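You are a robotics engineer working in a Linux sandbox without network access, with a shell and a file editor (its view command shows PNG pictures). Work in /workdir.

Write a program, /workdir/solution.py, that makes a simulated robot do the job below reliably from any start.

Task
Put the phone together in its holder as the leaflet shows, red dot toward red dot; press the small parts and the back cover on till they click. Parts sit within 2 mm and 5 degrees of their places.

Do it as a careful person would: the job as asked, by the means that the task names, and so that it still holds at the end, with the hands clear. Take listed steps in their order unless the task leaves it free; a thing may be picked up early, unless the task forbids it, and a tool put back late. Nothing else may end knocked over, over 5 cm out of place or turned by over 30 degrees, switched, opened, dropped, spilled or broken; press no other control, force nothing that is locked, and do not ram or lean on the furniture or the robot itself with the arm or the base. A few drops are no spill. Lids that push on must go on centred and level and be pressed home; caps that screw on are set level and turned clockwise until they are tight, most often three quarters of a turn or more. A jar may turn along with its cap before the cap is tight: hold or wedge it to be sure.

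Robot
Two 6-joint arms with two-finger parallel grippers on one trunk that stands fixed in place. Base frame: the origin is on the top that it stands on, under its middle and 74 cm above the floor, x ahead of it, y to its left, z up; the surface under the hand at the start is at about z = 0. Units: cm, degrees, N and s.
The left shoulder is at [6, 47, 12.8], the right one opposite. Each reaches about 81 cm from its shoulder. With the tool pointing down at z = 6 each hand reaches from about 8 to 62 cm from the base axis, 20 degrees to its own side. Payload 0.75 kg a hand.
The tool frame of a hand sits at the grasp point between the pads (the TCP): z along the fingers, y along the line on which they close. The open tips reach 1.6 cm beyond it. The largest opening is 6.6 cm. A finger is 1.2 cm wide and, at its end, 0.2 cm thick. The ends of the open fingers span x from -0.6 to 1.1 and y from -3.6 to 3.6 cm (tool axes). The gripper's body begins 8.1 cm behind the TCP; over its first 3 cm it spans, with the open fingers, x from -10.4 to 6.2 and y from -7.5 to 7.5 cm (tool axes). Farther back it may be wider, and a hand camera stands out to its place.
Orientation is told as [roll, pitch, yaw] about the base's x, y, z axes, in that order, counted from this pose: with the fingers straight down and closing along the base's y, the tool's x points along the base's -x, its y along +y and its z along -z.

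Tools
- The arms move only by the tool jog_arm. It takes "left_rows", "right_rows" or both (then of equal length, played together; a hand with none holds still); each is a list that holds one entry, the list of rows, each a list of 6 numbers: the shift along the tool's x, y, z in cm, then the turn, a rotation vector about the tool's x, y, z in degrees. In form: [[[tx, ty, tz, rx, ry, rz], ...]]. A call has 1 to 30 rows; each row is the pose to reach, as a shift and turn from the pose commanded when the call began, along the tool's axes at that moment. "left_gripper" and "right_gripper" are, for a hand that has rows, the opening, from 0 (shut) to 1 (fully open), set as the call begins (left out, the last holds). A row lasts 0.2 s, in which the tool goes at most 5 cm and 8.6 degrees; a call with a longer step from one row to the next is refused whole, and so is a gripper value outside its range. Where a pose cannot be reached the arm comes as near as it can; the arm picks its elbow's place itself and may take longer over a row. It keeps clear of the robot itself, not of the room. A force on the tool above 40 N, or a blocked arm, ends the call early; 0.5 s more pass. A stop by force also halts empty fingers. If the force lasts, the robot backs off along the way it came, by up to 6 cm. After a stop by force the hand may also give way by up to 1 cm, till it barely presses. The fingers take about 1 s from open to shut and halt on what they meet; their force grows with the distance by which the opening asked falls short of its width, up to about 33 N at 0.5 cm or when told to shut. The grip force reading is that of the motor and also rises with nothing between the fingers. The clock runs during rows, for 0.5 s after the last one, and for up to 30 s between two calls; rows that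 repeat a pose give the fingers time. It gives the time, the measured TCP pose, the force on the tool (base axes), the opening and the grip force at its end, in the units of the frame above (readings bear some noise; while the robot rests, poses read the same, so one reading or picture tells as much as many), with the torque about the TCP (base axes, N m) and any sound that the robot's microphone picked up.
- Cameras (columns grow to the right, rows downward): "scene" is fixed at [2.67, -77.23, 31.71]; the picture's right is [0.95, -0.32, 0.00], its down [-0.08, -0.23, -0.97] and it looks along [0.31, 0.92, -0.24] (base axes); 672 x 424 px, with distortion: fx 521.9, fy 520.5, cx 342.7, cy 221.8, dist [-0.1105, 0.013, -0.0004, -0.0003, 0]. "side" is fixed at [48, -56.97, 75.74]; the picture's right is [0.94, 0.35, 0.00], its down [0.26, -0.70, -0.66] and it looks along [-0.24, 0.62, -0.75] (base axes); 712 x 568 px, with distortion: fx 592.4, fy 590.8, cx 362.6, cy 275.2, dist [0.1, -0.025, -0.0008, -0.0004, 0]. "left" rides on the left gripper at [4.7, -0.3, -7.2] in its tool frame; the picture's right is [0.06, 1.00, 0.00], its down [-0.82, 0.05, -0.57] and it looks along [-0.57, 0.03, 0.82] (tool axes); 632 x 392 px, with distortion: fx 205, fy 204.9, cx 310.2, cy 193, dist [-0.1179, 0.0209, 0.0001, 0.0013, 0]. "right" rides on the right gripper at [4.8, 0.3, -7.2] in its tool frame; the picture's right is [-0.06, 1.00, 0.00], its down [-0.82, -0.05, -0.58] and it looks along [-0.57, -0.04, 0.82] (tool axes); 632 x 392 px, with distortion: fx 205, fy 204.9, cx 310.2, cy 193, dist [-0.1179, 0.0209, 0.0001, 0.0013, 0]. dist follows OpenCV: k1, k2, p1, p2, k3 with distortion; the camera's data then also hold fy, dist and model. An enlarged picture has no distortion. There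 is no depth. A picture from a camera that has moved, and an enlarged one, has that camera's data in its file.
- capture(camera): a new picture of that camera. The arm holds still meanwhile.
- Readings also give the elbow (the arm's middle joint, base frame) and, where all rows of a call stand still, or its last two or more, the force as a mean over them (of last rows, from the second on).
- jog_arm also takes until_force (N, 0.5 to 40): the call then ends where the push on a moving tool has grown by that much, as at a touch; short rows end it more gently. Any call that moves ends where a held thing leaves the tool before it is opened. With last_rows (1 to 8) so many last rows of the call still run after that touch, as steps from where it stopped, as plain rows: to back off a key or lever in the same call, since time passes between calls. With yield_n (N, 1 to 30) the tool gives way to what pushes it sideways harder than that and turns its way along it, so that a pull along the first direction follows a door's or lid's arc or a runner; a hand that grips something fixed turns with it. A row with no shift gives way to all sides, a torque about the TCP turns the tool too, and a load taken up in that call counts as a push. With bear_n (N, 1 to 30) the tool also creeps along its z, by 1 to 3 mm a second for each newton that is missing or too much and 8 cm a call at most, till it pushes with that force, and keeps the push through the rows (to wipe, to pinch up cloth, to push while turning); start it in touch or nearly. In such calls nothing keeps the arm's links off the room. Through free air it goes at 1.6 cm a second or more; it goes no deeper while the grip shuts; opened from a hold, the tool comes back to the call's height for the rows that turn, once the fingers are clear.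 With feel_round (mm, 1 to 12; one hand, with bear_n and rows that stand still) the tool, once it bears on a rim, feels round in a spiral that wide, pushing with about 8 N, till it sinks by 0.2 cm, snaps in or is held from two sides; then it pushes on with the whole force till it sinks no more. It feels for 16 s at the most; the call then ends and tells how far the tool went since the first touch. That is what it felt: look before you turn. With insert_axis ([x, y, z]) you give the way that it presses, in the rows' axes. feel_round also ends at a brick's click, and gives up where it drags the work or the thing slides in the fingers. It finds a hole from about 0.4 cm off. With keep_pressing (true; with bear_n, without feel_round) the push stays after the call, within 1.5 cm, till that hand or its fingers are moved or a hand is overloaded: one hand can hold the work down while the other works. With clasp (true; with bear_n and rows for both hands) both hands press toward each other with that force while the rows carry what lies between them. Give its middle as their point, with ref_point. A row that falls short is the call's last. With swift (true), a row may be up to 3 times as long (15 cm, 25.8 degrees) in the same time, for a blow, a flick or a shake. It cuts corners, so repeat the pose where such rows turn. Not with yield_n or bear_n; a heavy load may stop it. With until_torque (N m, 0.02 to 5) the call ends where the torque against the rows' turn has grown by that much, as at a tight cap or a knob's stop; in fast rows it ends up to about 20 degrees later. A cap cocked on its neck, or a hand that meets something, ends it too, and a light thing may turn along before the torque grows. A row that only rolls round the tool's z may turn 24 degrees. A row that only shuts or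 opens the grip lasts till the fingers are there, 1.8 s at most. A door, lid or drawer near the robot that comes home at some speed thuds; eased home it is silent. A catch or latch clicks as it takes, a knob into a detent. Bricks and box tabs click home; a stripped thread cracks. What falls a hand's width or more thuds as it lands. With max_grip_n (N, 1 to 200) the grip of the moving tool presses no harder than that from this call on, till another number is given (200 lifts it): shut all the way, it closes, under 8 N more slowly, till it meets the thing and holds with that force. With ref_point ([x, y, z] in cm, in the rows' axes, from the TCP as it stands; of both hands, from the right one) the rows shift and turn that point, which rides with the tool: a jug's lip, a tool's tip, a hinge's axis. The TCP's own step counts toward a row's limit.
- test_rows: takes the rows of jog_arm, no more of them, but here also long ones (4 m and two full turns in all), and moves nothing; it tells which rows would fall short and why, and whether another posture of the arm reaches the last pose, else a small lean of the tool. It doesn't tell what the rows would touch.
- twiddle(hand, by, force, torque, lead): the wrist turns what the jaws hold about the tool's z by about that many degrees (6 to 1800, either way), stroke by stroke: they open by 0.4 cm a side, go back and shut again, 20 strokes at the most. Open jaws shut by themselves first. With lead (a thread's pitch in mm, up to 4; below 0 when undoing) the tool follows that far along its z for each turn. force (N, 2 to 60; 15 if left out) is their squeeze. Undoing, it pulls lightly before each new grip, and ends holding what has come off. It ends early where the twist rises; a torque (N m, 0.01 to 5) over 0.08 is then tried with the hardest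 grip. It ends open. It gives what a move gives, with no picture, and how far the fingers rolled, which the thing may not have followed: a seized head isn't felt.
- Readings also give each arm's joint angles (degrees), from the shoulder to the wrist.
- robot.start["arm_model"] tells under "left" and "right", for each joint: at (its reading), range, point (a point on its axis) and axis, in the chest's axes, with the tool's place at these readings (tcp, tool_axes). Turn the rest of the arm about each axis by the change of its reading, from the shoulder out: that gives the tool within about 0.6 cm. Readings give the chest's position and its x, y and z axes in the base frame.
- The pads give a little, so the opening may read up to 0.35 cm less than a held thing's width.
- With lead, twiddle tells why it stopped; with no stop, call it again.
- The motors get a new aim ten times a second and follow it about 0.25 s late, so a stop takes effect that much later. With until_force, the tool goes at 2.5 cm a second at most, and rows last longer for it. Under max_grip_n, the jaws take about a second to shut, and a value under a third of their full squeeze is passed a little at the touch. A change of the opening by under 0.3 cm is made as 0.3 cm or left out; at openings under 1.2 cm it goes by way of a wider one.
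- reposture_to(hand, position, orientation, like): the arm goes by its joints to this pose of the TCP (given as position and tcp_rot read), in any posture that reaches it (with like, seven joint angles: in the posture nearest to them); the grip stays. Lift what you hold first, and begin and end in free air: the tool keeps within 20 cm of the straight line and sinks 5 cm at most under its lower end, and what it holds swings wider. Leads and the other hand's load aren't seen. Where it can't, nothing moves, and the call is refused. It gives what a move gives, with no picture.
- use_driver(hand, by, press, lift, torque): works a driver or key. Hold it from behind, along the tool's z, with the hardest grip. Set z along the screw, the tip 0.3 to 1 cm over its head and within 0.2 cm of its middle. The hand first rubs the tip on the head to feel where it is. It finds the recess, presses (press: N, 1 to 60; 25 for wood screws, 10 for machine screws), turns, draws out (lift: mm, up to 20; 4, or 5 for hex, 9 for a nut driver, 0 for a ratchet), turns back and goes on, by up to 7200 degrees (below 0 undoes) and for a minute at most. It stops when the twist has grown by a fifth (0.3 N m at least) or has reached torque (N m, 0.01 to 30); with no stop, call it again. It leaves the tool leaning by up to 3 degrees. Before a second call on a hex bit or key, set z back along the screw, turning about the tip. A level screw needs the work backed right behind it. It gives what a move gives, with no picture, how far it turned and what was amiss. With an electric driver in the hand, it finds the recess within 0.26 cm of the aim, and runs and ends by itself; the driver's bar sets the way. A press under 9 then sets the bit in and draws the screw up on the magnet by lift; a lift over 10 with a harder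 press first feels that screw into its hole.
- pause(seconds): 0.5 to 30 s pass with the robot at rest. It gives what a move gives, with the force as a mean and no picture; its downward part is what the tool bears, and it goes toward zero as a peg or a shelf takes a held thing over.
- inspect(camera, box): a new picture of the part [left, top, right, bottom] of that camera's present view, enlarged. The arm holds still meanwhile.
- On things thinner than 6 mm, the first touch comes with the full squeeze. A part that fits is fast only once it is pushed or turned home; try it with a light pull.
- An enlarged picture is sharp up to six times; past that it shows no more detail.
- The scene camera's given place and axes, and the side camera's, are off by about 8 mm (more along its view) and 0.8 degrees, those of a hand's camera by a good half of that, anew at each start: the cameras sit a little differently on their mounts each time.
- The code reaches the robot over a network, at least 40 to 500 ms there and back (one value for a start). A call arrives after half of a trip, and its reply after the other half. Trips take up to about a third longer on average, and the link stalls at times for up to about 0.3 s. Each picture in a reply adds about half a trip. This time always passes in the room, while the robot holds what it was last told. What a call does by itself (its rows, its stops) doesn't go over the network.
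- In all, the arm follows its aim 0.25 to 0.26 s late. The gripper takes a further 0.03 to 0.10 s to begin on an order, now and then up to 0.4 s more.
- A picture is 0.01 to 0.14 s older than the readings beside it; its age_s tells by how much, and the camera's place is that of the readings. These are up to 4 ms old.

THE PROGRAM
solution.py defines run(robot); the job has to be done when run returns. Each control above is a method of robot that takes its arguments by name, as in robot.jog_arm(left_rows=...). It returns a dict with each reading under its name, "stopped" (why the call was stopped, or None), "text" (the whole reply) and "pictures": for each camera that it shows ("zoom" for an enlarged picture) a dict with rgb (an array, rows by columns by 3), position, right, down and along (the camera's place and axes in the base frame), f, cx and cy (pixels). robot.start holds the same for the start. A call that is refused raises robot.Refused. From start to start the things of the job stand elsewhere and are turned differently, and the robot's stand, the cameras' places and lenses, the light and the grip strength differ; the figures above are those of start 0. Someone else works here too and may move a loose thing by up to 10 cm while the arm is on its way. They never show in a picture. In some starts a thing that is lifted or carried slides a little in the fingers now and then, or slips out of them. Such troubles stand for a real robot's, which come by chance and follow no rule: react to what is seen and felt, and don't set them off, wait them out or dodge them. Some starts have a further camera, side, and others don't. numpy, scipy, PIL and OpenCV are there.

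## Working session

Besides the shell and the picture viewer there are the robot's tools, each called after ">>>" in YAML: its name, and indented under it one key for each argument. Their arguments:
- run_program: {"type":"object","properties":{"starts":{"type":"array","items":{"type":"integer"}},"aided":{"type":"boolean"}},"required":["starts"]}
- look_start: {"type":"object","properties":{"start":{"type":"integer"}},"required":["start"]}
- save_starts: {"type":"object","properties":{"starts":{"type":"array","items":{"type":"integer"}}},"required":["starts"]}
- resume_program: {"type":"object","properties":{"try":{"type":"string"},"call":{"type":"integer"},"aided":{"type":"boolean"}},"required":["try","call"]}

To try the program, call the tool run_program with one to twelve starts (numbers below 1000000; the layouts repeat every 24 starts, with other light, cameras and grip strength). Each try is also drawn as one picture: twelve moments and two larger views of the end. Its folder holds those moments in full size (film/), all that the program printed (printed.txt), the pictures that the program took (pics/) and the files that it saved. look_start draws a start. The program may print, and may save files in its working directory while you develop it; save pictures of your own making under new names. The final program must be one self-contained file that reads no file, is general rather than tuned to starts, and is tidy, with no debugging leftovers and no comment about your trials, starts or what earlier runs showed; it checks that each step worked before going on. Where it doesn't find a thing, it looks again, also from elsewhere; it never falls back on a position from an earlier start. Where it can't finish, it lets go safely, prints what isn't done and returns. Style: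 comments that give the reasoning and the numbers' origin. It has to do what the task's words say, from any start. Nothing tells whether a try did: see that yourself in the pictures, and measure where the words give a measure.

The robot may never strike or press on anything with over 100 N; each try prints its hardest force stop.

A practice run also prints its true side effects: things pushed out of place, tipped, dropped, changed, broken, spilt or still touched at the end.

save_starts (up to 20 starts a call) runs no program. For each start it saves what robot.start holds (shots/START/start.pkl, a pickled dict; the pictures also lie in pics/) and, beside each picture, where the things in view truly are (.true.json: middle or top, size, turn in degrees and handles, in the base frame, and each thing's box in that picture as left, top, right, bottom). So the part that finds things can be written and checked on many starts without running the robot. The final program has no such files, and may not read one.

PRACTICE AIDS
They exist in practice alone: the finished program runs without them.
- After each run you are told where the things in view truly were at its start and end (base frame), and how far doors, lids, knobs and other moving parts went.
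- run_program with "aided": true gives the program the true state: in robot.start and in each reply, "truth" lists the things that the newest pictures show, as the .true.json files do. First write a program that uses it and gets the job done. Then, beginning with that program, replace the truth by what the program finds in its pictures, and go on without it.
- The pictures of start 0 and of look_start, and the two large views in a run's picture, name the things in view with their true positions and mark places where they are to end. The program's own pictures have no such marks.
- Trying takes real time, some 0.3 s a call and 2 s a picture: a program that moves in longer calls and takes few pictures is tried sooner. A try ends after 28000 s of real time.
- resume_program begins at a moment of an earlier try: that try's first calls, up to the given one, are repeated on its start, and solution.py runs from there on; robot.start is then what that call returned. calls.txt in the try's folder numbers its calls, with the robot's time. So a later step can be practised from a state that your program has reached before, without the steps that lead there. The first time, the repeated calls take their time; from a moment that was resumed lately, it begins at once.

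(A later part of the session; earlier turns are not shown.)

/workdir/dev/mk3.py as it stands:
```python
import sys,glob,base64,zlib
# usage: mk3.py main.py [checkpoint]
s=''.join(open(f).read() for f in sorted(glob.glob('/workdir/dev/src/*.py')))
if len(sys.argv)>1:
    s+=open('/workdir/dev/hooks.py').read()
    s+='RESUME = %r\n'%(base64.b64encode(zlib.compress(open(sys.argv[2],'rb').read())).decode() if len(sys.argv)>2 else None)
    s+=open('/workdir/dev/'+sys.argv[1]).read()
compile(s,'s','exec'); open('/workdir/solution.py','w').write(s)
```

```bash
cd /workdir/dev; cat src/f_job.py | sed -n 1,330p
```

```text
# ---------------------------------------------------------------- the job

TRANSIT = 6.0  # height of the fingertips on the way: well over the holder with all on it
# Where the left hand waits. Nearer than some 30 cm to the shoulder, a high hand makes the upper arm
# lean back, and its elbow would swing out toward where a wall may be.
PARK = np.array([38, 38, 18])
LONG = 5.0  # half the length from which a part in the hand hides the holder from the camera
OWN = np.eye(4)
# How far a thing may be from where it is expected (cm and degrees, in its own frame).
LYING = [0.04, 0.04, 0.001, 0.01, 0.01, 0.7]
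HELD, SLID = [0.1, 0.04, 0.03, 0.5, 1.5, 1.0], [0.1, 0.1, 0.5, 6, 6, 2]
LET_GO, ASKEW = [0.1, 0.1, 0.03, 1, 1, 3], [0.4, 0.4, 0.3, 8, 8, 10]
HOME = [0.04, 0.04, 0.02, 0.3, 0.3, 1.5]
FINE = (0.12, 0.07, 0.04, 0.03)  # search widths (cm) for edges that are about where expected


class Job:
    def __init__(self, robot):
        self.link = Link(robot)
        self.arms = {side: Arm(self.link, side) for side in BOARDS}
        self.holder = Thing("holder", HOLDER)
        self.things = {"holder": self.holder}
        for side, size in BOARDS.items():
            self.things[side] = Thing(side, board(*size))
        for step in STEPS:
            self.things[step.name] = Thing(step.name, SHAPES[step.name], self.things[step.board],
                                           pose(*step.slot, PEDESTAL), LYING)

    def on(self, site):
        return [thing for thing in self.things.values() if thing.site is site]

    def place_of(self, step):
        """Where a part comes to rest when it is laid in."""
        return self.things[step.seat].pose @ pose(*step.place) @ pose(z=step.catch)

    def lose(self, part, why):
        """From now on the part is its own site, which has to be searched for."""
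        part.put(None, part.pose)
        raise Trouble(f"the {part.name} {why}")

    # ---- looking

    def survey(self, arm, site):
        """Finds a board or the holder from high above."""
        holder = site is self.holder
        size, height, side = ((15.3, 7.7), PAD, 0) if holder else (BOARDS[site.name], BOARD, arm.sign)
        for x, y in ((24, 3), (16, 0), (32, 6)) if holder else ((24, 24), (18, 17), (32, 30)):
            arm.travel(pose(x, y * arm.sign, 26 if holder else 30))
            view, old = arm.picture(), site.home
            rough = likeliest_place(view, *size, height, side)[1]
            found = []
            for flip in range(0, 360, 90 if abs(size[0] - size[1]) < 2 else 180):
                site.put(None, rough @ pose(yaw=flip))
                loose = {site: ([1.5, 1.5, 1.5, 4, 4, 4], inv(site.pose) @ view.pose)}
                fit([view], [site], loose, (2, 1.4, 0.8, 0.5))
                share = fit([view], self.on(site), loose, (0.7, 0.5, 0.3))
                # The holder's ends differ by the red dot alone.
                dot = view.colours(view.project(apply(site.local, [[[8.7, 0, 0.87]]])))[0, 0] @ RED
                found.append((dot if holder else share, max(share, site.share), site.local))
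            _, share, seen = max(found, key=lambda candidate: candidate[0])
            site.put(None, old)
            if share > 0.5:
                if old is None or not holder:
                    # What tilts the site in the picture is the hand's own error.
                    hand = pose(*arm.pose[:3, 3])
                    upright = twist([0, 0, 0, *np.degrees(np.cross(seen[:3, 2], [0, 0, 1]))])
                    level = hand @ upright @ inv(hand) @ seen
                    site.home = pose(*level[:2, 3], 0, yaw_of(level))
                    arm.errors.pop(site.name, None)
                site.local = seen
                arm.correct([view], site)
                return
        raise Trouble(f"the {site.name} {'was' if holder else 'board was'} not found")

    def locate(self, arm, site):
        """Measures the hand's pose from the whole picture, after a long move."""
        view, found = arm.picture().without(self.on(arm)), []
        loose = {site: ([1, 1, 0.5, 1.5, 1.5, 1.5], inv(site.home) @ arm.pose)}
        for x, y, coarse in ((0, 0, 0), (0, 0, 1), (1, 0, 0), (-1, 0, 0), (0, 1, 0), (0, -1, 0)):
            site.local = pose(x, y) @ site.home
            if coarse:
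                fit([view], [site], loose, (3, 2.5, 2, 1.4, 1))
            share = fit([view], self.on(site), loose, (1, 0.7, 0.5, 0.35, 0.2, 0.1))
            # A part that is missing must not hide that the site itself fits.
            found.append((max(share, 0.7 * site.share), site.local))
            if share > 0.75:
                break
        share, seen = max(found, key=lambda candidate: candidate[0])
        site.local = seen if share > 0.45 else site.home
        arm.correct([view], site)
        return view if share > 0.45 else None

    def look(self, arm, site, at, doubt=0.3, unsure=()):
        """Measures the hand's pose finely from a thing and what is round it; these may have moved too.

        What the hand holds is measured as well. Things whose place is unsure are left out.
        """
        view = arm.picture(at.corners(max(1.2, 3.5 - at.shape.half.max())))
        for part in self.on(arm):
            self.check_hold(arm, part, view)
        rest, things = view.without([*self.on(arm), *unsure]), [t for t in self.on(site) if t not in unsure]
        loose = {site: (doubt * np.array([1, 1, 0.7, 1.5, 1.5, 2]), inv(site.home) @ arm.pose)}
        fit([rest], things, loose, doubt * np.array([1.5, 1, 0.6]))
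        loose.update({thing: (thing.play, OWN) for thing in things if thing.play})
        if fit([rest], things, loose, FINE) < 0.3:
            site.local = site.home
            # A long part in the hand can hide the site; the error that was rehearsed then stands.
            if not any(part.shape.half.max() > LONG for part in self.on(arm)):
                raise Trouble(f"the {arm.side} hand lost sight of the {site.name}")
        arm.correct([view], site)
        return view

    def measure(self, view, thing, play, far_play=None):
        """Measures a thing's pose in a view whose own pose is known; returns how well it fits.

        far_play is tried too, from several sides, and taken where it fits clearly better.
        """
        others = [other for other in self.on(thing.site) if other is not thing]
        best = fit([view], [thing], {thing: (play, OWN)}, FINE, others), thing.local
        bar = best[0] + 0.08
        for seed in (np.zeros(3), *np.eye(3), *-np.eye(3)) if far_play else ():
            if bar > 0.95:
                break
            thing.local = thing.home @ pose(*seed * far_play[:3])
            share = fit([view], [thing], {thing: (far_play, OWN)}, (0.5, 0.35, 0.2, *FINE), others)
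            if share > bar:
                best, bar = (share, thing.local), share + 0.02
        thing.share, thing.local = best
        return thing.share

    def check_hold(self, arm, part, view):
        """Measures a part in the fingers, where it may have slid or from which it may be gone."""
        if arm.reading("opening") < 0.4:
            self.lose(part, "slipped out of the fingers")
        if self.measure(view, part, HELD, SLID) < 0.4:
            raise Trouble(f"the {part.name} is not seen well in the fingers")
        # The camera looks at it aslant, so a slide down would pass for a shift sideways.
        shift, turn = np.linalg.norm(untwist(inv(part.home) @ part.local).reshape(2, 3), axis=1)
        if shift > 0.08 or turn > 2:
            self.measure(view, part, SLID)
            part.home = part.local

    def search(self, arm, part):
        """Looks for a part round the place where it was last, and makes it a site there."""
        last = part.home
        known = [thing.pose[:3, 3] for thing in self.things.values()
                 if thing.base and np.abs(thing.shape.half / part.shape.half - 1).max() < 0.3]
        self.clear(arm)
        arm.open()
        # Behind the boards, some 16 cm from the holder's middle, stands the leaflet with its drawings
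        # of the parts. The hand keeps well before it; the camera sees wide to both sides.
        leaflet = self.holder.home[0, 3] + 16
        for y in last[1, 3] + np.array([0, 12, -12]) * arm.sign:
            x = np.clip(last[0, 3], 15, leaflet - 10)
            outward = [x, y] - arm.chain.shoulder[:2]
            outward *= max(0, 30 / np.linalg.norm(outward) - 1)
            lookout = pose(*outward + [x, y], 15, -90 * arm.sign)
            arm.recall(self.holder, lookout)
            arm.travel(lookout)
            for x in last[0, 3] + np.array([0, 13, -13]):
                wide = arm.picture(rectangle(pose(x, y), *[8 + part.shape.half.max() / 2] * 2))
                for rough in likely_poses(wide, part.shape, (x, y), 7.5, 3):
                    part.put(None, rough)
                    taken = any(np.linalg.norm((place - rough[:3, 3])[:2]) < 1.2 for place in known)
                    if rough[0, 3] < leaflet and not taken and self.recognise(arm, part, yaw_of(last)):
                        return
        part.put(None, last)
        raise Trouble(f"the {part.name} was not found")

    def recognise(self, arm, part, yaw):
        """Tries a part's rough pose on a close picture.

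        Of poses that fit alike, the most level one wins, and then the one nearest to yaw.
        """
        view, rough, found = arm.picture(part.corners(1.5)), part.home, []
        for flip in range(0, 360, 90 if np.ptp(part.shape.half) < 0.1 else 180):
            part.put(None, rough @ pose(yaw=flip))
            level = [0.5, 0.5, 0.8, 1, 1, 10]
            fit([view], [part], {part: (level, OWN)}, (0.5, 0.35, 0.2))
            share = self.measure(view, part, level, [0.5, 0.5, 0.8, 12, 12, 10])
            doubt = tilt_of(part.local) / 200 + abs(wrap(yaw_of(part.local) - yaw)) / 1500
            found.append((share - doubt, share, part.local))
        _, share, seen = max(found, key=lambda candidate: candidate[0])
        if share > 0.7:
            part.put(None, seen)
            arm.errors.pop(part.name, None)
            arm.correct([view], part)
        return share > 0.7

    # ---- moving

    def rise(self, arm):
        if arm.pose[2, 3] < TRANSIT - 1:
            arm.travel(pose(z=TRANSIT - arm.pose[2, 3]) @ arm.pose, 1.5)

    def park(self, arm):
        self.rise(arm)
        arm.travel(pose(*PARK * [1, arm.sign, 1]), 4)

    def clear(self, arm):
        """Takes the other arm out of this one's way, and this one up."""
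        for other in self.arms.values():
            if other is not arm and np.linalg.norm(other.pose[:3, 3] - PARK * [1, other.sign, 1]) > 5:
                self.park(other)
        self.rise(arm)

    def approach(self, arm, site, goal, opening=None):
        """Brings the hand over goal at the height for transit."""
        self.clear(arm)
        over = pose(z=TRANSIT - goal[2, 3]) @ goal
        arm.recall(site, over)
        arm.travel(over, opening=opening)
        arm.aim(arm.command)

    def arrive(self, arm, site, goal, opening=None):
        """Approaches goal, given in the site's frame, and returns a view of the site from there."""
        for again in (False, True):
            if again:
                self.clear(arm)
                self.survey(arm, site)
            self.approach(arm, site, site.pose @ goal, opening)
            view = self.locate(arm, site)
            if view:
                return view
            if site.name in SHAPES:
                break
        raise Trouble(f"the {arm.side} hand does not see the {site.name}")

    def hand_on(self, arm, step, spot, turned, beside=0.0):
        """The hand's pose in a part's frame, leaning as far as the reach to its seat calls for.

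        The lowest corner of leaning fingers is what touches, so that comes to the spot, or beside
        it by this much toward the low side.
        """
        seat, error = self.place_of(step), (arm.shift, arm.turn)
        arm.recall(self.holder, seat)
        upright = min((pose(*spot, 90 * turned + flip) for flip in (0, 180)),
                      key=lambda T: abs(arm.wound(seat @ T)))
        lean = arm.lean_for(pose(z=1) @ seat @ upright, [0, 1, 0], EASY_STRETCH)
        arm.shift, arm.turn = error
        low = -np.sign(lean[2, 0]) * min(1, tilt_of(lean) / 5)
        hand = upright @ pose(low * beside) @ lean @ pose(-0.5 * low)
        return pose(z=spot[2] - lowest(hand)) @ hand

    def rehearse(self, arm, step, grip):
        """Measures the arm's error at the place of a part that will hide the holder."""
        goal = pose(z=1.1 - lowest(grip)) @ self.place_of(step) @ grip
        self.arrive(arm, self.holder, inv(self.holder.pose) @ goal, FULL_OPENING)
        arm.travel(goal, 1.0)
        self.look(arm, self.holder, self.holder)

    def pick(self, arm, step, turned, attempt):
        """Takes a part by its sides, from its pedestal or from wherever it was found."""
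        part = self.things[step.name]
        site, stray = part.site, part.base is None
        # The grip has to outlast a slide of some 0.6 cm, and a long part has more leverage. The
        # fingertips stay over the board, since rubbing on that shakes parts off their pedestals;
        # the last part is alone there.
        depth = max(step.rim - max(0.75, 0.25 + part.shape.half.max() / 5),
                    BOARD - PEDESTAL + (0.2 if step is STEPS[-1] else 0.3))
        if stray:  # it lies on something; for a thin one the fingertips go down till they meet that
            depth = FOOT + (0.08 if step.rim > 0.2 else -0.2)
        grip, width = self.hand_on(arm, step, (0, 0, depth), turned, 0.15), 2 * part.shape.half[1 - turned]
        if part.shape.half.max() > LONG and not stray:
            self.rehearse(arm, step, grip)

        def hand_at(height):
            """The grip, drawn back till the fingertips are this high over the part's rim."""
            return part.pose @ pose(z=step.rim - depth + height) @ grip

        view = self.arrive(arm, site, inv(site.pose) @ hand_at(0), min(FULL_OPENING, width + 1.0))
        if not stray and self.measure(view, part, LYING, [0.6, 0.6, 0.001, 0.01, 0.01, 8]) < 0.5:
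            self.lose(part, "is not in its place on the board")
        part.home = part.local
        arm.travel(hand_at(1.3), 1.5)
        self.look(arm, site, part)
        arm.settle(hand_at(0.5), 0.1, 0.15)
        self.look(arm, site, part, 0.12)
        if part.share < 0.5:
            self.lose(part, "is not where it was")
        if stray:
            arm.settle(hand_at(0.15), 0.1, 0.08)
        if FULL_OPENING - width < 0.5:
            arm.settle(hand_at(0.15), 0.04, 0.06, lane=0.1)
            self.look(arm, site, part, 0.08)
            arm.settle(hand_at(-0.2), 0.1, 0.08, lane=0.06)
        for height in np.arange(step.rim - depth - 0.2, 0.25, -0.45):
            arm.settle(pose(z=height) @ part.pose @ grip, 0.12, 0.15)
        arm.settle(part.pose @ grip, 0.1, 0.06, lane=0.12 if stray else None)
        if not stray:
            # Shutting shakes the joints loose, and they would go on by 1 to 2 mm after their command.
            arm.relax()
            part.play = [0.15, 0.15, 0.01, 0.5, 0.5, 2]
        # A hard squeeze would roll a narrow part over.
        arm.shut(15 if width > 5 else 7)
        # The pads give by 0.11 cm at most. With less between them the part has rolled, or they have
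        # missed it and hold its pedestal. Later attempts are less particular.
        if not -0.125 - 0.02 * attempt < arm.reading("opening") - width < 0.15:
            raise Trouble(f"the {part.name} was not caught squarely")
        self.look(arm, site, part, 0.1)
        part.put(arm, inv(arm.pose) @ part.pose)
        arm.travel(pose(z=2.5) @ arm.pose, 0.7)
        self.check_hold(arm, part, arm.picture(part.corners(0.5)))

    def place(self, arm, step):
        """Lets a part go just over its place: the pockets leave no room for the fingers."""
        part, holder = self.things[step.name], self.holder
        half, width = part.shape.half.max(), arm.reading("opening")
        opening = min(width + 1.5, FULL_OPENING)

        def hand_at(height):
            """The hand for the part over its place, this much higher than where it is let go."""
            place = self.place_of(step)
            # A part that has tipped in the fingers is levelled as far as the arm's reach allows.
            lean = arm.lean_for(pose(z=1) @ place @ inv(part.local), [0, 1, 0], FULL_STRETCH)
            hand = inv(part.local) @ lean
            hand = pose(*-(hand @ part.local)[:3, 3]) @ hand
            sag = apply(hand @ part.local, rectangle(OWN, *part.shape.half))[:, 2].min()
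            lift = max(0.1 - sag, step.ledge + 0.13 - lowest(place @ hand, opening))
            return pose(z=height + lift) @ place @ hand

        if half > LONG:
            self.approach(arm, holder, hand_at(0))
            arm.recall(holder, hand_at(0))
        else:
            self.arrive(arm, holder, inv(holder.pose) @ hand_at(0))
        self.check_hold(arm, part, arm.picture(part.corners(1.0)))
        arm.travel(hand_at(1.2), 1.0)
```

```bash
cd /workdir/dev; cat src/f_job.py | sed -n '331,$p'; cat hooks.py; cat r1.py
```

```text
        self.look(arm, holder, part)
        arm.settle(hand_at(0.3), 0.1, 0.15)
        self.look(arm, holder, part, 0.12)
        # The pockets and sockets leave 0.35 to 0.5 mm a side.
        turn = min(0.7, np.degrees(0.02 / half))
        for _ in range(4):
            arm.settle(hand_at(0), 0.025, 0.07, turn, lane=0.05)
            self.look(arm, holder, part, 0.05)
            miss = np.abs(arm.miss(hand_at(0)))
            if np.hypot(*miss[:2]) < 0.032 and miss[2] < 0.15 and miss[5] < 1.3 * turn:
                break
        start = arm.pose
        arm.open(opening)
        part.put(self.things[step.seat], pose(*step.place) @ pose(z=step.catch), LET_GO)
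        if width > 5.9:
            # The open fingers clear the frame and the cover by only 1 mm, so they creep up past them.
            top = self.place_of(step)[2, 3] + step.rim
            arm.settle(pose(z=top + 0.1 - lowest(start, opening)) @ start, 0.1, 0.08, lane=0.07)
        arm.travel(pose(z=1.5) @ start, 0.7)
        arm.open()

    def offsets(self, arm, step):
        """Looks at a part that was laid in; returns how far its corners are off their places."""
        part, corners = self.things[step.name], rectangle(OWN, *self.things[step.name].shape.half)
        view = self.look(arm, self.holder, part, unsure=[part])
        if self.measure(view, part, LET_GO, ASKEW) < 0.55:
            self.lose(part, "is not seen in its place")
        return apply(inv(part.home) @ part.local, corners) - corners

    def touch(self, arm, part, hand):
        """Brings the shut fingertips to just over a part that is laid in; hand counts in its frame."""
        if np.linalg.norm((arm.pose - part.pose @ hand)[:2, 3]) > 1.0:
            arm.travel(pose(z=1.3) @ part.pose @ hand, 1.5)
            self.look(arm, self.holder, part, unsure=[part])
        arm.shut()
        arm.settle(pose(z=0.5) @ part.pose @ hand, 0.1, 0.15)
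        arm.settle(pose(z=0.12) @ part.pose @ hand, 0.07, 0.08, lane=0.1)

    def press_strip(self):
        """One hand holds the main board down by its shield while the other presses the strip home.

        The strip's catch bears on the main board, which only lies in the frame and would tip: 5 N
        at the far plug, 7.6 cm before the board's edge, need 12 N at the shield, 3.1 cm behind it.
        """
        back = inv(self.things["frame"].pose)
        pressing, holding = sorted(self.arms.values(), key=lambda arm: apply(back, arm.chain.shoulder)[0])
        for arm, name, spot in ((holding, "shield", pose(1.1, 0.5, 0.093, 180)),
                                (pressing, "connector strip", pose(-1.7, 0, 0.025))):
            # With their tips 8 cm apart, the grippers clear each other when both lean back by 38
            # degrees. The corner on the camera's side is then what touches.
            part, hand = self.things[name], spot @ twist([0, 0, 0, 0, -38, 0]) @ pose(0.5)
            over = pose(z=4) @ part.pose @ pose(-2 * spot[0, 0]) @ hand
            arm.recall(self.holder, over)
            arm.travel(over, 2.0, FULL_OPENING)
            arm.aim(arm.command)
            if not self.locate(arm, self.holder):
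                raise Trouble(f"the {arm.side} hand does not see the holder")
            self.touch(arm, part, hand)
        joints = holding.joints
        holding.bear(joints, 6, 14, 24, 24)
        pressing.push()
        holding.bear(joints, 14, 6, 0)
        self.rise(holding)
        self.park(pressing)
        self.rise(holding)

    def seat(self, arm, step):
        """Checks a part that was laid in, draws it into place where it hangs, and presses it home."""
        part, pressed = self.things[step.name], False
        top = min(part.shape.top, step.rim + 0.1)
        for _ in range(7):
            if arm.pose[2, 3] > TRANSIT - 1:
                hand = self.place_of(step) @ self.hand_on(arm, step, (0, 0, top), step.turned)
                self.arrive(arm, self.holder, inv(self.holder.pose) @ hand, FULL_OPENING)
                arm.travel(pose(z=2) @ hand, 1.0)
            off = self.offsets(arm, step)
            level, high = np.hypot(*off[:, :2].T), np.abs(off[:, 2]).max()
            if self.link.clicked or not step.catch and level.max() < 0.17 and high < 0.17:
                part.home, part.play = pose(*step.place), HOME if step.catch else LYING
                part.local = pose(*part.local[:2, 3], step.place[2], yaw_of(part.local))
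                return
            if level.max() > 0.8:
                break
            # The sockets' lead-ins take up about 1 mm. After a press in vain it is centred first.
            pressed = step.catch and (level.mean() < 0.07 or level.max() < 0.2 and not pressed)
            if step.name == "connector strip":
                if not pressed:  # it rolls over if it is drawn, so it is picked up again instead
                    break
                self.press_strip()
                continue
            # It is drawn at the middle, or toward the corner that is farthest off, which also turns it.
            weights = 0.25 + 0.6 * (level - level.mean()) / (level.sum() + 1e-6) * (not pressed)
            spot = weights @ rectangle(pose(z=top), *part.shape.half)
            self.touch(arm, part, self.hand_on(arm, step, spot, step.turned))
            if pressed:
                arm.push()
            else:
                arm.drag(-self.place_of(step)[:2, :2] @ (weights @ off)[:2], 3 if step.catch else 5)
            arm.travel(pose(z=1.7) @ arm.pose, 0.7)
            arm.open()
        self.lose(part, "does not go into its place")

    def put_back(self, arm, step):
        """Lets a part go low over the pedestal that it came from."""
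        part, site = self.things[step.name], self.things[step.board]
        hand = pose(*step.slot, PEDESTAL + 0.2) @ inv(part.local)
        self.arrive(arm, site, hand)
        arm.travel(pose(z=1) @ site.pose @ hand, 1.0)
        self.locate(arm, site)
        arm.settle(site.pose @ hand, 0.08, 0.1)
        arm.open()
        part.put(None, site.pose @ pose(*step.slot, PEDESTAL))
        self.rise(arm)

    def regain(self, arm, part):
        """After a trouble: notes whether the hand still has the part, and takes the hand up."""
        for _ in range(5):  # fingers that have lost a wide part take a while to meet
            opening = arm.reading("opening")
            self.link.call("pause", seconds=2.0)
            if abs(arm.reading("opening") - opening) < 0.1:
                break
        if part.base is arm and opening < 0.4:
            part.put(None, part.pose)
        if part.base is not arm and arm.reading("gripper_force") > 3 and opening > 0.4:
            arm.open(opening + 0.8)
        self.rise(arm)

    def install(self, step):
        """Takes one part from wherever it is into its place, and starts over from there if need be."""
        arm, part = self.arms[step.board], self.things[step.name]
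        self.link.clicked, strays, held = False, 0, 0
        for attempt in range(8):
            try:
                if attempt:
                    self.regain(arm, part)
                held = (held + 1) * (part.base is arm)
                if held == 2:
                    self.put_back(arm, step)
                if part.base is None:
                    self.search(arm, part)
                    # Something may stand in the fingers' way, so every other time they go across.
                    across, strays = strays % 2 and part.shape.half.max() < 3.2, strays + 1
                    self.pick(arm, step, step.turned != across, attempt)
                elif part.base is self.things[step.board]:
                    self.pick(arm, step, step.turned, attempt)
                if part.base is arm:
                    self.place(arm, step)
                self.seat(arm, step)
                return
            except Trouble as trouble:
                print(f"Trying again, since {trouble}.")
        raise Trouble(f"the {part.name} could not be put in")

    def prepare(self):
        """Finds each hand camera's place on its hand, then the boards and the holder."""
        for arm in self.arms.values():
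            for x, y in ((28, 42), (34, 34), (36, 44)):
                arm.aim(pose(x, y * arm.sign, 22))
                if arm.calibrate():
                    break
            else:
                raise Trouble(f"the {arm.side} camera does not see its fingers")
            self.park(arm)
        for side, arm in self.arms.items():
            self.survey(arm, self.things[side])
            self.survey(arm, self.holder)
            self.park(arm)

    def finish(self):
        """Puts back what a hand still holds and takes both hands clear."""
        for arm in sorted(self.arms.values(), key=lambda arm: arm.pose[2, 3]):
            try:
                for step in STEPS:
                    if self.things[step.name].base is arm:
                        self.put_back(arm, step)
                self.park(arm)
            except Trouble as trouble:
                print(f"The {arm.side} hand is not clear, since {trouble}.")


def run(robot):
    job, to_do = Job(robot), list(STEPS)
    try:
        job.prepare()
        while to_do:
            job.install(to_do[0])
            print(f"The {to_do.pop(0).name} is in its place.")
    except Trouble as trouble:
        print(f"Giving up, since {trouble}. Not done: {', '.join(step.name for step in to_do)}.")
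    job.finish()


# ======== development hooks
import pickle, base64, os, sys, traceback, zlib, time
np.set_printoptions(precision=2, suppress=True, linewidth=200)
class Dev:
    lastc = '-'; calls = 0; pics = 0; log = None; job = None; seen = []; views = []
def note(*a):
    if Dev.log is None: Dev.log = open('log.txt', 'w')
    print(f'[{Dev.calls} {Dev.job.link.reading["time_s"]:.0f}s]' if Dev.job else '', *a, file=Dev.log, flush=True)
_call = Link.call
def call(self, control, **k):
    try: r = _call(self, control, **k)
    except Trouble as e: Dev.calls += 1; note('   REFUSED', control, e); raise
    Dev.calls += 1; Dev.lastc = control
    extra = [l for l in r['text'].split('\n') if not l.startswith(('left', 'right', 'chest', 'time_s', 'stops so far'))]
    if r.get('heard') or control != 'inspect' and (extra or r.get('stopped')): note('   REPLY', control, r.get('stopped'), extra)
    return r
Link.call = call
def state(job): return {n: (None if t.base is None else t.base.name if isinstance(t.base, Thing) else '@' + t.base.side, t.home, t.local, t.play) for n, t in job.things.items()}
def record(view, things, others, tag, arm=None):
    """Saves the picture and all poses; overlays are drawn offline."""
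    os.makedirs('ov', exist_ok=True)
    pickle.dump(dict(jpg=cv2.imencode('.jpg', view.rgb.astype('u1'), [1, 96, cv2.IMWRITE_JPEG_SAMPLING_FACTOR, cv2.IMWRITE_JPEG_SAMPLING_FACTOR_444])[1], mask=cv2.imencode('.png', view.masked)[1], f=view.f, centre=view.centre, pose=view.pose,
                     T=state(Dev.job), arms={s: a.pose for s, a in Dev.job.arms.items()}, things=[t.name for t in things], others=[t.name for t in others], tag=tag, calls=Dev.calls), open(f'ov/{Dev.pics:04d}.pkl', 'wb'))
    Dev.pics += 1; return Dev.pics - 1
_fit = fit
def fit(views, things, loose, reaches, others=()):
    share = _fit(views, things, loose, reaches, others); Dev.last = (views, things, others, share); return share
def wrapm(cls, name, after):
    f = getattr(cls, name)
    def g(self, *a, **k):
        c = Dev.calls; r = f(self, *a, **k); after(self, r, Dev.calls - c, *a, **k); return r
    setattr(cls, name, g)
def off(t): return untwist(inv(t.home) @ t.local)
def after_look(job, r, n, arm, site, at, *a, **k):
    near = [t for t in job.on(site) if t.play and (t is at or t.name in ('frame', 'main board', 'charging board') and site is job.holder)]
    note('  look', arm.side, site.name, record(r, job.on(site), [], 'look'), 'share %.2f' % Dev.last[3], 'shift', arm.shift, 'turn', untwist(arm.turn)[3:], 'z %.2f' % arm.pose[2, 3], *['| %s %.2f %s' % (t.name[:4], t.share, (off(t) * [100, 100, 100, 10, 10, 10]).round().astype(int)[[0, 1, 5]]) for t in near])
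def after_locate(job, r, n, arm, site, *a, **k):
    note('  locate', arm.side, site.name, bool(r), record(Dev.last[0][0], job.on(site), [], 'locate') if site.local is not None else '', 'share %.2f' % Dev.last[3], 'shift', arm.shift, 'turn', untwist(arm.turn)[3:])
def after_measure(job, r, n, view, thing, *a, **k):
    v, b, o, s = Dev.last; s = r
    note('  measure', thing.name, 'in', getattr(thing.base, 'name', 'hand'), record(v[-1], b, o, 'measure'), 'share %.2f' % s, 'off', off(thing), 'local', untwist(inv(thing.local))[:3] if isinstance(thing.base, Arm) else thing.local[:3, 3])
def after_settle(arm, r, n, goal, *a, **k):
    note('  settle', r, n, 'calls', np.array(a), k, 'z %.2f' % goal[2, 3], 'miss', arm.pose[:3, 3] - goal[:3, 3], untwist(inv(goal) @ arm.pose)[3:].round(1), 'F', arm.reading('contact_force')); note('        trace', ' '.join(Dev.seen)); Dev.seen.clear()
def after_grip(arm, r, n, *a, **k): note('  grip', a, k, arm.reading('opening'), arm.reading('gripper_force'))
def after_calibrate(arm, r, n): note('  calibrate', arm.side, r, 'share %.2f' % Dev.last[3], untwist(Dev.last[1][0].local))
wrapm(Job, 'look', after_look); wrapm(Job, 'locate', after_locate); wrapm(Job, 'survey', after_locate); wrapm(Job, 'measure', after_measure); wrapm(Arm, 'calibrate', after_calibrate)
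_play = Arm.play
def play(self, commands, *a, **k):
    r = _play(self, commands, *a, **k)
    if {sys._getframe(i).f_code.co_name for i in (1, 2)} & {'push', 'drag'}: Dev.seen.append('(%d %d %d|%.0f)' % (*(self.pose[:3, 3] - Dev.push0) * 100, self.reading('contact_force')[2]))
    return r
Arm.play = play
_push = Arm.push
def push(self, *a, **k):
    Dev.push0 = self.pose[:3, 3]; r = _push(self, *a, **k); note('     push', self.link.clicked, 'from', Dev.push0, *Dev.seen); Dev.seen.clear(); return r
Arm.push = push
_drag = Arm.drag
def drag(self, *a, **k):
    Dev.push0 = self.pose[:3, 3]; r = _drag(self, *a, **k); note('     drag', a, 'from', Dev.push0, *Dev.seen); Dev.seen.clear(); return r
Arm.drag = drag
_print = print
def print(*a, **k):
    _print(*a, **k)
    if 'file' not in k: note('!! PRINT', *a)
_miss = Arm.miss
def miss(self, goal):
    m = _miss(self, goal)
    if sys._getframe(1).f_code.co_name == 'settle': Dev.seen.append('%s(%d %d %d)' % (Dev.lastc[0], *(-m[:3] * 100)))
    return m
Arm.miss = miss
wrapm(Arm, 'settle', after_settle); wrapm(Arm, 'shut', after_grip); wrapm(Arm, 'open', after_grip)
def checkpoint(job, tag):
    A = {s: {k: getattr(a, k) for k in ('mount', 'shift', 'turn', 'errors', 'command')} for s, a in job.arms.items()}
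    st = Dev.start
    start = {k: v for k, v in st.items() if k not in ('pictures', 'truth')}; start['pictures'] = {s: {k: (v if k != 'rgb' else np.zeros(v.shape[:2] + (0,))) for k, v in st['pictures'][s].items()} for s in job.arms}
    pickle.dump(dict(A=A, T=state(job), start=start, calls=Dev.calls, done=getattr(job, 'done', None)), open(f'cp_{Dev.calls}.pkl', 'wb')); note('== checkpoint', Dev.calls, tag, 'cpu %.0f' % time.process_time())
def begin(robot):
    if RESUME is None:
        Dev.start = robot.start; Dev.job = Job(robot); return Dev.job
    c = pickle.loads(zlib.decompress(base64.b64decode(RESUME)))
    class R:
        start = start0 = c['start']; Refused = robot.Refused
        def __getattr__(s, k): return getattr(robot, k)
    Dev.start = c['start']; job = Dev.job = Job(R()); Dev.calls = c['calls']
    job.link.reading = robot.start if 'left_position' in robot.start else None
    if job.link.reading is None: job.link.call('pause', seconds=0.5)
    for s, a in job.arms.items(): a.__dict__.update(c['A'][s])
    if c.get('done') is not None: job.done = c['done']
    for n, (b, h, l, p) in c['T'].items(): job.things[n].put(None if b is None else job.arms[b[1:]] if b[0] == '@' else job.things[b], h, p); job.things[n].local = l
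    return job
def cp_before(name):
    f = getattr(Job, name)
    def g(self, arm, step, *a, **k):
        checkpoint(self, name + ' ' + step.name); return f(self, arm, step, *a, **k)
    setattr(Job, name, g)
for _n in ('pick', 'place', 'seat', 'search', 'put_back'): cp_before(_n)
wrapm(Job, 'offsets', lambda job, r, n, arm, step: note('  OFFSETS', step.name, 'share %.2f' % job.things[step.name].share, 'off', off(job.things[step.name])))
def run(robot):
    job=begin(robot)
    try:
        if RESUME is None: job.prepare(); job.done=0
        for step in STEPS[job.done:]:
            job.install(step); print(step.name, Dev.calls); job.done+=1
    except Trouble as t: print('GAVE UP',t)
    finally: checkpoint(job,'end')
    job.finish()
```

```bash
cd /workdir/dev; sed -i 's/^NT=.*/NT=72/; s/^VARS=.*/VARS=[((.86,200),(0,7)),((.92,200),(0,7)),((1.0,200),(0,7))]/' r2.py; python3 mk3.py r2.py ../runs/110_start71/cp_820.pkl; ls ../runs | tail -3; cat seg.py
```

```text
112_start114
113_start71
114_start71
import sys,re
# seg.py run from to : short log lines between call numbers
for l in open(f'/workdir/runs/{sys.argv[1].replace("_","_start")}/log.txt'):
    m=re.match(r'\[(\d+) \d+s\]\s+(.*)',l)
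    if m and int(sys.argv[2])<=int(m[1])<=int(sys.argv[3]) and 'trace' not in l:
        t=m[2]
        if len(sys.argv)>4 and not re.search(sys.argv[4],t): continue
        t=re.sub(r'shift \[.*?\] turn \[.*?\]','',t); t=re.sub(r'\s+',' ',t)
        print(m[1],t[:150])
```

>>> resume_program:
  try: "110_start71"
  call: 820

```text
start 71: the program ran to its end; ended at 1760 s after 541 calls; force stops 0; side effects: sp rest right is still touched; sp flex is still touched; picture: runs/115_start71/film.png
truly, at the start (base frame, cm): phone frame middle [24.8, 21.9, 1.8], turned -82.0 degrees; main board middle [33.8, 29.8, 1.5], turned -82.0 degrees; charging board middle [37.8, -13.4, 1.6], turned -84.0 degrees; phone battery middle [29.7, -33.8, 1.6], turned -84.0 degrees; large camera middle [34.8, 22.2, 1.6], turned -82.0 degrees; small camera middle [35.5, 16.7, 1.6], turned -82.0 degrees; loudspeaker middle [36.0, -19.0, 1.6], turned -84.0 degrees; vibration motor middle [40.7, -18.5, 1.6], turned -84.0 degrees; board shield middle [41.9, -29.1, 1.4], turned -84.0 degrees; connector strip middle [37.1, -29.6, 1.3], turned -84.0 degrees; back cover middle [28.2, -20.1, 1.5], turned -84.0 degrees; blue parts board middle [34.3, -24.7, 0.7], turned -84.0 degrees; blue parts board middle [29.9, 22.6, 0.7], turned -82.0 degrees; leaflet middle [60.1, -2.6, 13.3], turned -82.0 degrees
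truly, at the end (base frame, cm): phone frame middle [28.9, -1.5, 2.4], turned -90.0 degrees; main board middle [28.8, -6.2, 2.4], turned -90.0 degrees; charging board middle [28.8, 4.1, 2.4], turned -90.0 degrees; phone battery middle [28.9, -0.5, 2.5], turned -90.0 degrees; large camera middle [30.7, -5.2, 2.6], turned -90.0 degrees; small camera middle [30.7, -7.1, 2.6], turned -88.0 degrees; loudspeaker middle [27.4, 4.0, 2.5], turned -90.0 degrees; vibration motor middle [30.4, 4.0, 2.5], turned -90.0 degrees; board shield middle [27.2, -5.8, 2.5], turned -90.0 degrees; connector strip middle [37.4, -29.5, 2.1], turned -84.0 degrees; back cover middle [28.4, -20.1, 1.5], turned -83.0 degrees; blue parts board middle [34.6, -24.6, 0.7], turned -83.0 degrees; blue parts board middle [29.9, 22.6, 0.7], turned -82.0 degrees; leaflet middle [60.1, -2.6, 13.3], turned -82.0 degrees
((0.86, 200), (0, 7)) 0.92/6 0.92/5 0.97/5 0.95/9 0.97/5 0.95/8 0.97/4 0.95/8 0.95/4 0.95/9 0.86/19 0.97/6
((0.92, 200), (0, 7)) 0.97/6 0.92/18 0.95/8 0.92/18 0.95/8 0.92/18 0.95/8 0.97/6 0.92/6 0.92/6 0.95/8 0.73/19
((1.0, 200), (0, 7)) 0.89/18 0.92/16 0.92/14 0.92/16 0.92/14 0.92/16 0.92/14 0.92/18 0.92/15 0.92/15 0.89/14
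```

```bash
cd /workdir/dev; python3 seg.py 115_71 820 3000 TRIAL
```

```text
843 TRIAL 0 ((0.86, 200), (0, 7)) z -0.76 -0.73 y 0.03 0.13 strip y -0.02 0.95/4 0.95/4 | 0.92/6 0.92/6 | 
862 TRIAL 1 ((0.92, 200), (0, 7)) z -0.66 -0.63 y -0.00 -0.01 strip y 0.06 0.97/4 0.97/4 | 0.97/6 0.97/6 | 
878 TRIAL 2 ((1.0, 200), (0, 7)) z -0.71 -0.69 y -0.08 -0.02 strip y 0.07 0.97/2 0.97/2 | 0.89/18 0.89/18 | 
892 TRIAL 3 ((0.86, 200), (0, 7)) z -0.67 -0.62 y 0.01 0.02 strip y 0.03 0.92/6 0.92/6 | 0.92/6 0.92/5 | 
909 TRIAL 4 ((0.92, 200), (0, 7)) z -0.69 -0.64 y 0.02 -0.01 strip y 0.06 0.97/4 0.97/4 | 0.92/18 0.92/18 | 
924 TRIAL 5 ((1.0, 200), (0, 7)) z -0.74 -0.69 y 0.08 -0.01 strip y 0.05 1.00/0 1.00/0 | 0.92/17 0.92/16 | 
938 TRIAL 6 ((0.86, 200), (0, 7)) z -0.68 -0.65 y -0.00 -0.00 strip y 0.05 0.97/4 0.97/4 | 0.97/5 0.97/5 | 
953 TRIAL 7 ((0.92, 200), (0, 7)) z -0.70 -0.67 y 0.05 -0.01 strip y 0.07 0.89/33 0.89/33 | 0.95/8 0.95/8 | 
970 TRIAL 8 ((1.0, 200), (0, 7)) z -0.67 -0.65 y 0.10 0.02 strip y 0.04 1.05/0 1.05/0 | 0.92/14 0.92/14 | 
983 TRIAL 9 ((0.86, 200), (0, 7)) z -0.75 -0.72 y -0.06 0.03 strip y 0.06 0.89/33 0.89/34 | 0.95/9 0.95/9 | 
997 TRIAL 10 ((0.92, 200), (0, 7)) z -0.74 -0.73 y -0.03 0.00 strip y 0.07 0.97/3 0.97/3 | 0.92/18 0.92/18 | 
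1012 TRIAL 11 ((1.0, 200), (0, 7)) z -0.73 -0.69 y 0.01 -0.01 strip y 0.05 1.00/0 1.00/0 | 0.92/17 0.92/16 | 
1026 TRIAL 12 ((0.86, 200), (0, 7)) z -0.63 -0.63 y 0.09 0.07 strip y 0.05 0.97/4 0.97/5 | 0.97/5 0.97/5 | 
1042 TRIAL 13 ((0.92, 200), (0, 7)) z -0.67 -0.63 y 0.01 -0.01 strip y 0.08 0.89/33 0.89/33 | 0.95/9 0.95/8 | 
1058 TRIAL 14 ((1.0, 200), (0, 7)) z -0.69 -0.67 y 0.03 0.01 strip y 0.08 1.05/0 1.05/0 | 0.92/14 0.92/14 | 
1072 TRIAL 15 ((0.86, 200), (0, 7)) z -0.65 -0.62 y 0.00 -0.06 strip y 0.05 0.89/33 0.89/33 | 0.95/8 0.95/8 | 
1088 TRIAL 16 ((0.92, 200), (0, 7)) z -0.69 -0.65 y -0.02 0.02 strip y 0.03 0.97/3 0.97/3 | 0.92/18 0.92/18 | 
1101 TRIAL 17 ((1.0, 200), (0, 7)) z -0.71 -0.71 y 0.02 0.04 strip y 0.05 1.03/1 1.03/1 | 0.92/16 0.92/16 | 
1114 TRIAL 18 ((0.86, 200), (0, 7)) z -0.68 -0.67 y -0.18 -0.01 strip y 0.05 0.97/5 0.97/4 | 0.97/4 0.97/4 | 
1133 TRIAL 19 ((0.92, 200), (0, 7)) z -0.70 -0.68 y -0.05 -0.01 strip y 0.06 0.89/33 0.89/33 | 0.95/9 0.95/8 | 
1147 TRIAL 20 ((1.0, 200), (0, 7)) z -0.66 -0.61 y 0.05 -0.01 strip y 0.03 1.05/0 1.05/0 | 0.92/15 0.92/14 | 
1162 TRIAL 21 ((0.86, 200), (0, 7)) z -0.60 -0.60 y 0.07 0.04 strip y 0.06 0.92/18 0.89/33 | 0.95/9 0.95/8 | 
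1179 TRIAL 22 ((0.92, 200), (0, 7)) z -0.76 -0.73 y 0.00 0.04 strip y 0.06 0.97/3 0.97/3 | 0.97/6 0.97/6 | 
1191 TRIAL 23 ((1.0, 200), (0, 7)) z -0.75 -0.73 y -0.02 -0.00 strip y 0.07 1.00/3 1.00/2 | 0.92/18 0.92/18 | 
1206 TRIAL 24 ((0.86, 200), (0, 7)) z -0.70 -0.67 y -0.06 -0.05 strip y 0.05 0.95/4 0.95/4 | 0.95/5 0.95/4 | 
1221 TRIAL 25 ((0.92, 200), (0, 7)) z -0.71 -0.67 y 0.06 0.08 strip y 0.01 0.97/2 0.97/2 | 0.92/5 0.92/6 | 
1233 TRIAL 26 ((1.0, 200), (0, 7)) z -0.73 -0.73 y -0.06 0.03 strip y 0.08 1.03/0 1.03/0 | 0.92/15 0.92/15 | 
1249 TRIAL 27 ((0.86, 200), (0, 7)) z -0.69 -0.67 y -0.05 -0.01 strip y 0.07 0.89/33 0.89/33 | 0.95/8 0.95/9 | 
1264 TRIAL 28 ((0.92, 200), (0, 7)) z -0.72 -0.67 y 0.05 0.04 strip y 0.03 0.97/2 0.97/3 | 0.92/6 0.92/6 | 
1282 TRIAL 29 ((1.0, 200), (0, 7)) z -0.71 -0.69 y 0.00 -0.01 strip y 0.07 1.03/0 1.03/0 | 0.92/15 0.92/15 | 
1298 TRIAL 30 ((0.86, 200), (0, 7)) z -0.67 -0.66 y -0.08 -0.02 strip y 0.05 0.92/3 0.92/3 | 0.86/20 0.86/19 | <<<
1314 TRIAL 31 ((0.92, 200), (0, 7)) z -0.69 -0.65 y -0.03 -0.12 strip y 0.01 0.89/33 0.89/32 | 0.95/9 0.95/8 | 
1329 TRIAL 32 ((1.0, 200), (0, 7)) z -0.75 -0.70 y 0.10 0.08 strip y -0.06 1.05/0 1.05/0 | 0.89/13 0.89/14 | 
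1344 TRIAL 33 ((0.86, 200), (0, 7)) z -0.66 -0.67 y 0.02 0.01 strip y 0.05 0.97/6 0.97/6 | 0.97/6 0.97/6 | 
1361 TRIAL 34 ((0.92, 200), (0, 7)) z -0.74 -0.71 y 0.00 -0.01 strip y 0.04 1.24/1 1.22/0 | 0.73/19 0.73/19 | <<<
```

```bash
cd /workdir/dev; cat src/d_models.py
```

```text
# ---------------------------------------------------------------- the things

# All measures (cm) come from fitting these outlines to hand camera pictures from all sides. A
# part's x points to the red dot once it is in the phone.
SIGNS = (1, -1)
FOOT = -0.055  # the height of the face that a part rests on, in its own frame
PAD, BOARD, PEDESTAL = 2.0, 0.4, 1.4  # heights over the table: the holder, a board, the parts on it
FLOOR, WALL = 0.2, 0.78  # heights in the frame
PCB, FENCE = 0.065, 0.12  # a circuit board's thickness, and its sockets' height over it


def circle(x, y, diameter, z, contrast, step=0.1):
    return Outline(x, y, diameter, diameter, diameter / 2, z, contrast, step)


def block(length, width, height, *marks):
    """A small box with marks on its top. Its sides mirror what is round it, so they are left out."""
    return Shape([Outline(0, 0, length, width, 0, height, ANY, min(0.2, width / 12)), *marks],
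                 [(0, 0, length, width, 0, height)])


def socket(x, y, length, width, contrast):
    return [Outline(x, y, length + 0.16, width + 0.16, 0.12, (PCB, PCB + FENCE), contrast, 0.12, False),
            Outline(x, y, length, width, 0.05, (PCB + 0.11, PCB), -contrast, 0.12, False)]


def board(length, width):
    return Shape([Outline(0, 0, length, width, 0.85, (0.19, BOARD), BLUE, 0.4)])


STOPS = ([(i * 4.79, j * 3.53, 1.8, 0.615) for i in SIGNS for j in SIGNS]
         + [(i * 7.325, 0, 0.615, 3.6) for i in SIGNS])
HOLDER = Shape([Outline(0, 0, 15.32, 7.73, 0.1, (0.87, PAD), BLUE, 0.25, False),
                Outline(0, 0, 19.11, 10.33, 0.6, (0, 0.79), BLUE, 0.4, False),
                circle(8.626, 0, 1.28, 0.87, RED, 0.15),
                *[circle(i * 8.677, j * 4.285, 0.32, 1.0, DARK, 0.1) for i in SIGNS for j in SIGNS],
                *[Outline(x, y, a, b, 0, 2.337, ANY, 0.15, False) for x, y, a, b in STOPS],
                *[Outline(x, y, a - 0.4, b - 0.4, 0, 2.543, LIGHT, 0.15, False) for x, y, a, b in STOPS]],
               [(0, 0, 15.3, 7.7, 0.87, PAD),
                *[(x, y, a - 0.1, b - 0.1, PAD, 2.337) for x, y, a, b in STOPS]])

SHAPES = {
    "frame": Shape([Outline(0, 0, 14.03, 6.41, 0.95, (0.1, WALL), ANY, 0.2),
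                    Outline(0, 0, 13.58, 5.955, 0.735, (WALL, FLOOR), LIGHT, 0.2),
                    Outline(-1.105, 0, 5.0, 4.2, 0, 0.213, DARK, 0.2),
                    circle(4.606, 0, 1.29, 0.213, RED, 0.15),
                    *[Outline(x, 0, 0.2, 5.6, 0, (FLOOR, 0.54), DARK, 0.2, False) for x in (-4.512, 2.3)]],
                   [(0, 0, 13.4, 5.8, 0, FLOOR), *[(0, i * 3.09, 12.4, 0.22, 0, WALL) for i in SIGNS],
                    *[(i * 6.9, 0, 0.22, 4.8, 0, WALL) for i in SIGNS],
                    *[(x, 0, 0.16, 5.9, 0, 0.5) for x in (-4.512, 2.3)]]),
    "main board": Shape([Outline(0, 0, 4.29, 5.855, 0.7, (0.02, PCB), ANY, 0.15, False),
                         Outline(-0.945, -1.655, 1.3, 1.3, 0, 0.234, DARK),
                         Outline(0.354, -1.356, 0.9, 0.9, 0, 0.234, DARK),
                         Outline(-0.349, -1.597, 3.01, 2.0, 0, (PCB, 0.125), RED, 0.15),
                         Outline(-1.63, 0.296, 0.607, 1.01, 0, 0.135, WARM),
                         *socket(-0.987, 1.85, 1.673, 1.673, RED), *socket(0.914, 1.85, 1.372, 1.372, RED)],
                        [(0, 0, 4.29, 5.855, 0, PCB)]),
    "charging board": Shape([Outline(0, 0, 2.07, 5.866, 0.65, (0.02, PCB), ANY, 0.12, False),
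                             Outline(0.545, 0.295, 0.607, 1.01, 0, 0.13, WARM),
                             Outline(-0.66, 0, 0.696, 0.886, 0.1, 0.27, WARM, 0.1, False),
                             *socket(0.07, 1.603, 1.665, 1.07, WARM),
                             *socket(0.07, -1.435, 1.665, 1.572, DARK)],
                            [(0, 0, 2.07, 5.866, 0, PCB)]),
    "large camera": block(1.61, 1.61, 0.313, circle(0, 0, 1.206, (0.313, 0.412), DARK)),
    "small camera": block(1.31, 1.31, 0.313, circle(0, 0, 0.981, (0.313, 0.412), DARK)),
    "shield": block(3.2, 2.2, 0.093, *[circle(0.46 * (i - 2.5), 0.6 * j, 0.13, 0.093, DARK, 0.12)
                                       for i in range(6) for j in (-1, 0, 1)]),
    "vibration motor": block(1.61, 1.01, 0.3, Outline(0, 0, 1.01, 0.606, 0.164, 0.3, -RED)),
    "loudspeaker": block(1.61, 1.51, 0.33, Outline(0, 0, 1.156, 1.057, 0.22, 0.33, LIGHT)),
    "battery": block(6.53, 5.874, 0.361, Outline(2.96, 0, 0.61, 5.874, 0, 0.361, WARM, 0.2),
                     Outline(1.654, 2.3, 1.5, 1.2, 0.42, 0.361, GREEN)),
    "connector strip": Shape([Outline(0, 0, 7.51, 1.01, 0, 0.025, WARM, 0.15),
                              *[Outline(i * 4.06, 0, 0.614, 1.01, 0, 0.038, ANY) for i in SIGNS]],
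                             [(0, 0, 8.73, 1.01, -0.02, 0.025)]),
    "back cover": Shape([Outline(0, 0, 14.0, 6.385, 0.935, 0.075, ANY, 0.2),
                         circle(3.606, 1.85, 1.607, 0.22, LIGHT), circle(3.606, 1.85, 1.13, 0.22, DARK),
                         circle(5.507, 1.85, 1.306, 0.22, LIGHT), circle(5.507, 1.85, 0.917, 0.22, DARK)],
                        [(0, 0, 14.0, 4.8, 0, 0.075), (0, 0, 12.4, 6.385, 0, 0.075),
                         (0, 0, 13.5, 5.9, 0, 0.075)]),
}

BOARDS = {"left": (21, 20), "right": (27, 20)}


@dataclass
class Step:
    """What there is to know about one part."""

    name: str
    board: str  # the board it lies on, and so the arm that fetches it
    slot: tuple  # its place on that board
    seat: str  # what it goes into
    place: tuple  # its place in that
    rim: float  # the height of the sides that the fingers take
    catch: float = 0  # how far above its place it rests till it is pressed; 0: it only lies there
    turned: bool = False  # the fingers close along its x, not its y
    ledge: float = PAD - FOOT + WALL  # how high over the table the things are that its fingers open over


# The leaflet's order.
STEPS = [
    Step("frame", "left", (0.045, -5.2), "holder", (0, 0, PAD - FOOT), WALL, ledge=PAD),
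    Step("main board", "left", (-6.585, 4.8), "frame", (4.593, 0, FLOOR - FOOT), PCB),
    Step("charging board", "right", (-10.82, 4.6), "frame", (-5.7, 0, FLOOR - FOOT), PCB),
    Step("large camera", "left", (1.03, 4.79), "main board", (-0.987, 1.85, 0.105), 0.313, 0.12, True),
    Step("small camera", "left", (6.63, 4.79), "main board", (0.914, 1.85, 0.105), 0.313, 0.12),
    Step("shield", "right", (5.2, 7.0), "main board", (-0.345, -1.6, 0.253), 0.093, 0.12, True),
    Step("vibration motor", "right", (-5.4, 7.0), "charging board", (0.07, 1.603, 0.11), 0.3, 0.12),
    Step("loudspeaker", "right", (-5.4, 2.2), "charging board", (0.07, -1.435, 0.11), 0.33, 0.12),
    Step("battery", "right", (8.607, -5.615), "frame", (-1.106, 0, FLOOR - FOOT), 0.361),
    Step("connector strip", "right", (5.2, 2.2), "frame", (-1.093, 0.295, 0.66), 0.025, 0.12, ledge=2.67),
    Step("back cover", "right", (-5.2, -5.62), "frame", (0, 0, WALL - FOOT), 0.075, 0.15),
]
```

```bash
cd /workdir/dev; ls ../runs/115_start71/ ../runs/115_start71/pics | head -40; ls ../runs/115_start71/ov | tail -3; cat z4.py
```

```text
../runs/115_start71/:
calls.txt
film
film.png
log.txt
ov
pics
printed.txt
solution.py

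../runs/115_start71/pics:
1006_zoom.json
1006_zoom.png
1023_zoom.json
1023_zoom.png
1038_zoom.json
1038_zoom.png
1051_zoom.json
1051_zoom.png
1067_zoom.json
1067_zoom.png
1081_zoom.json
1081_zoom.png
1096_zoom.json
1096_zoom.png
1113_zoom.json
1113_zoom.png
1128_zoom.json
1128_zoom.png
1143_zoom.json
1143_zoom.png
1158_zoom.json
1158_zoom.png
1170_zoom.json
1170_zoom.png
1185_zoom.json
1185_zoom.png
1204_zoom.json
1204_zoom.png
1218_zoom.json
0034.pkl
0035.pkl
0036.pkl
import sys,glob,re
import numpy as np
np.set_printoptions(precision=2,suppress=True,linewidth=200)
def arr(s): return np.array(s.split(),float)
stats={}
for f in sorted(glob.glob(f'/workdir/runs/{sys.argv[1]}_start*/log.txt')):
    ev=[];first=False;part=None
    for l in open(f):
        m=re.search(r'checkpoint \d+ (pick|place|seat) (.*) cpu',l)
        if m:
            if m[1]=='pick': ev=[]
            first=m[1]=='seat'; part=m[2]
        m=re.search(r'measure (.*) in hand \d+ share (\S+) off \[(.*?)\] local \[(.*?)\]',l)
        if m:
            o=arr(m[3]); loc=arr(m[4])
            if abs(loc[0])<5 and (np.linalg.norm(o[:3])>.08 or np.linalg.norm(o[3:])>2): ev.append(o)
        m=re.search(r'OFFSETS (.*) share (\S+) off \[(.*?)\]',l)
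        if m and first:
            first=False; o=arr(m[3]); stats.setdefault(m[1],[]).append(o)
            if ev or np.hypot(*o[:2])>.1 or abs(o[5])>3 or abs(o[2])>.08: print(f.split('/')[-2],m[1],'SLID',*ev[1:][-2:],'-> off',o,m[2])
for k,v in stats.items(): v=np.array(v); print('%-16s'%k,len(v),'median',np.median(v,0),'mad',1.48*np.median(abs(v-np.median(v,0)),0))
```

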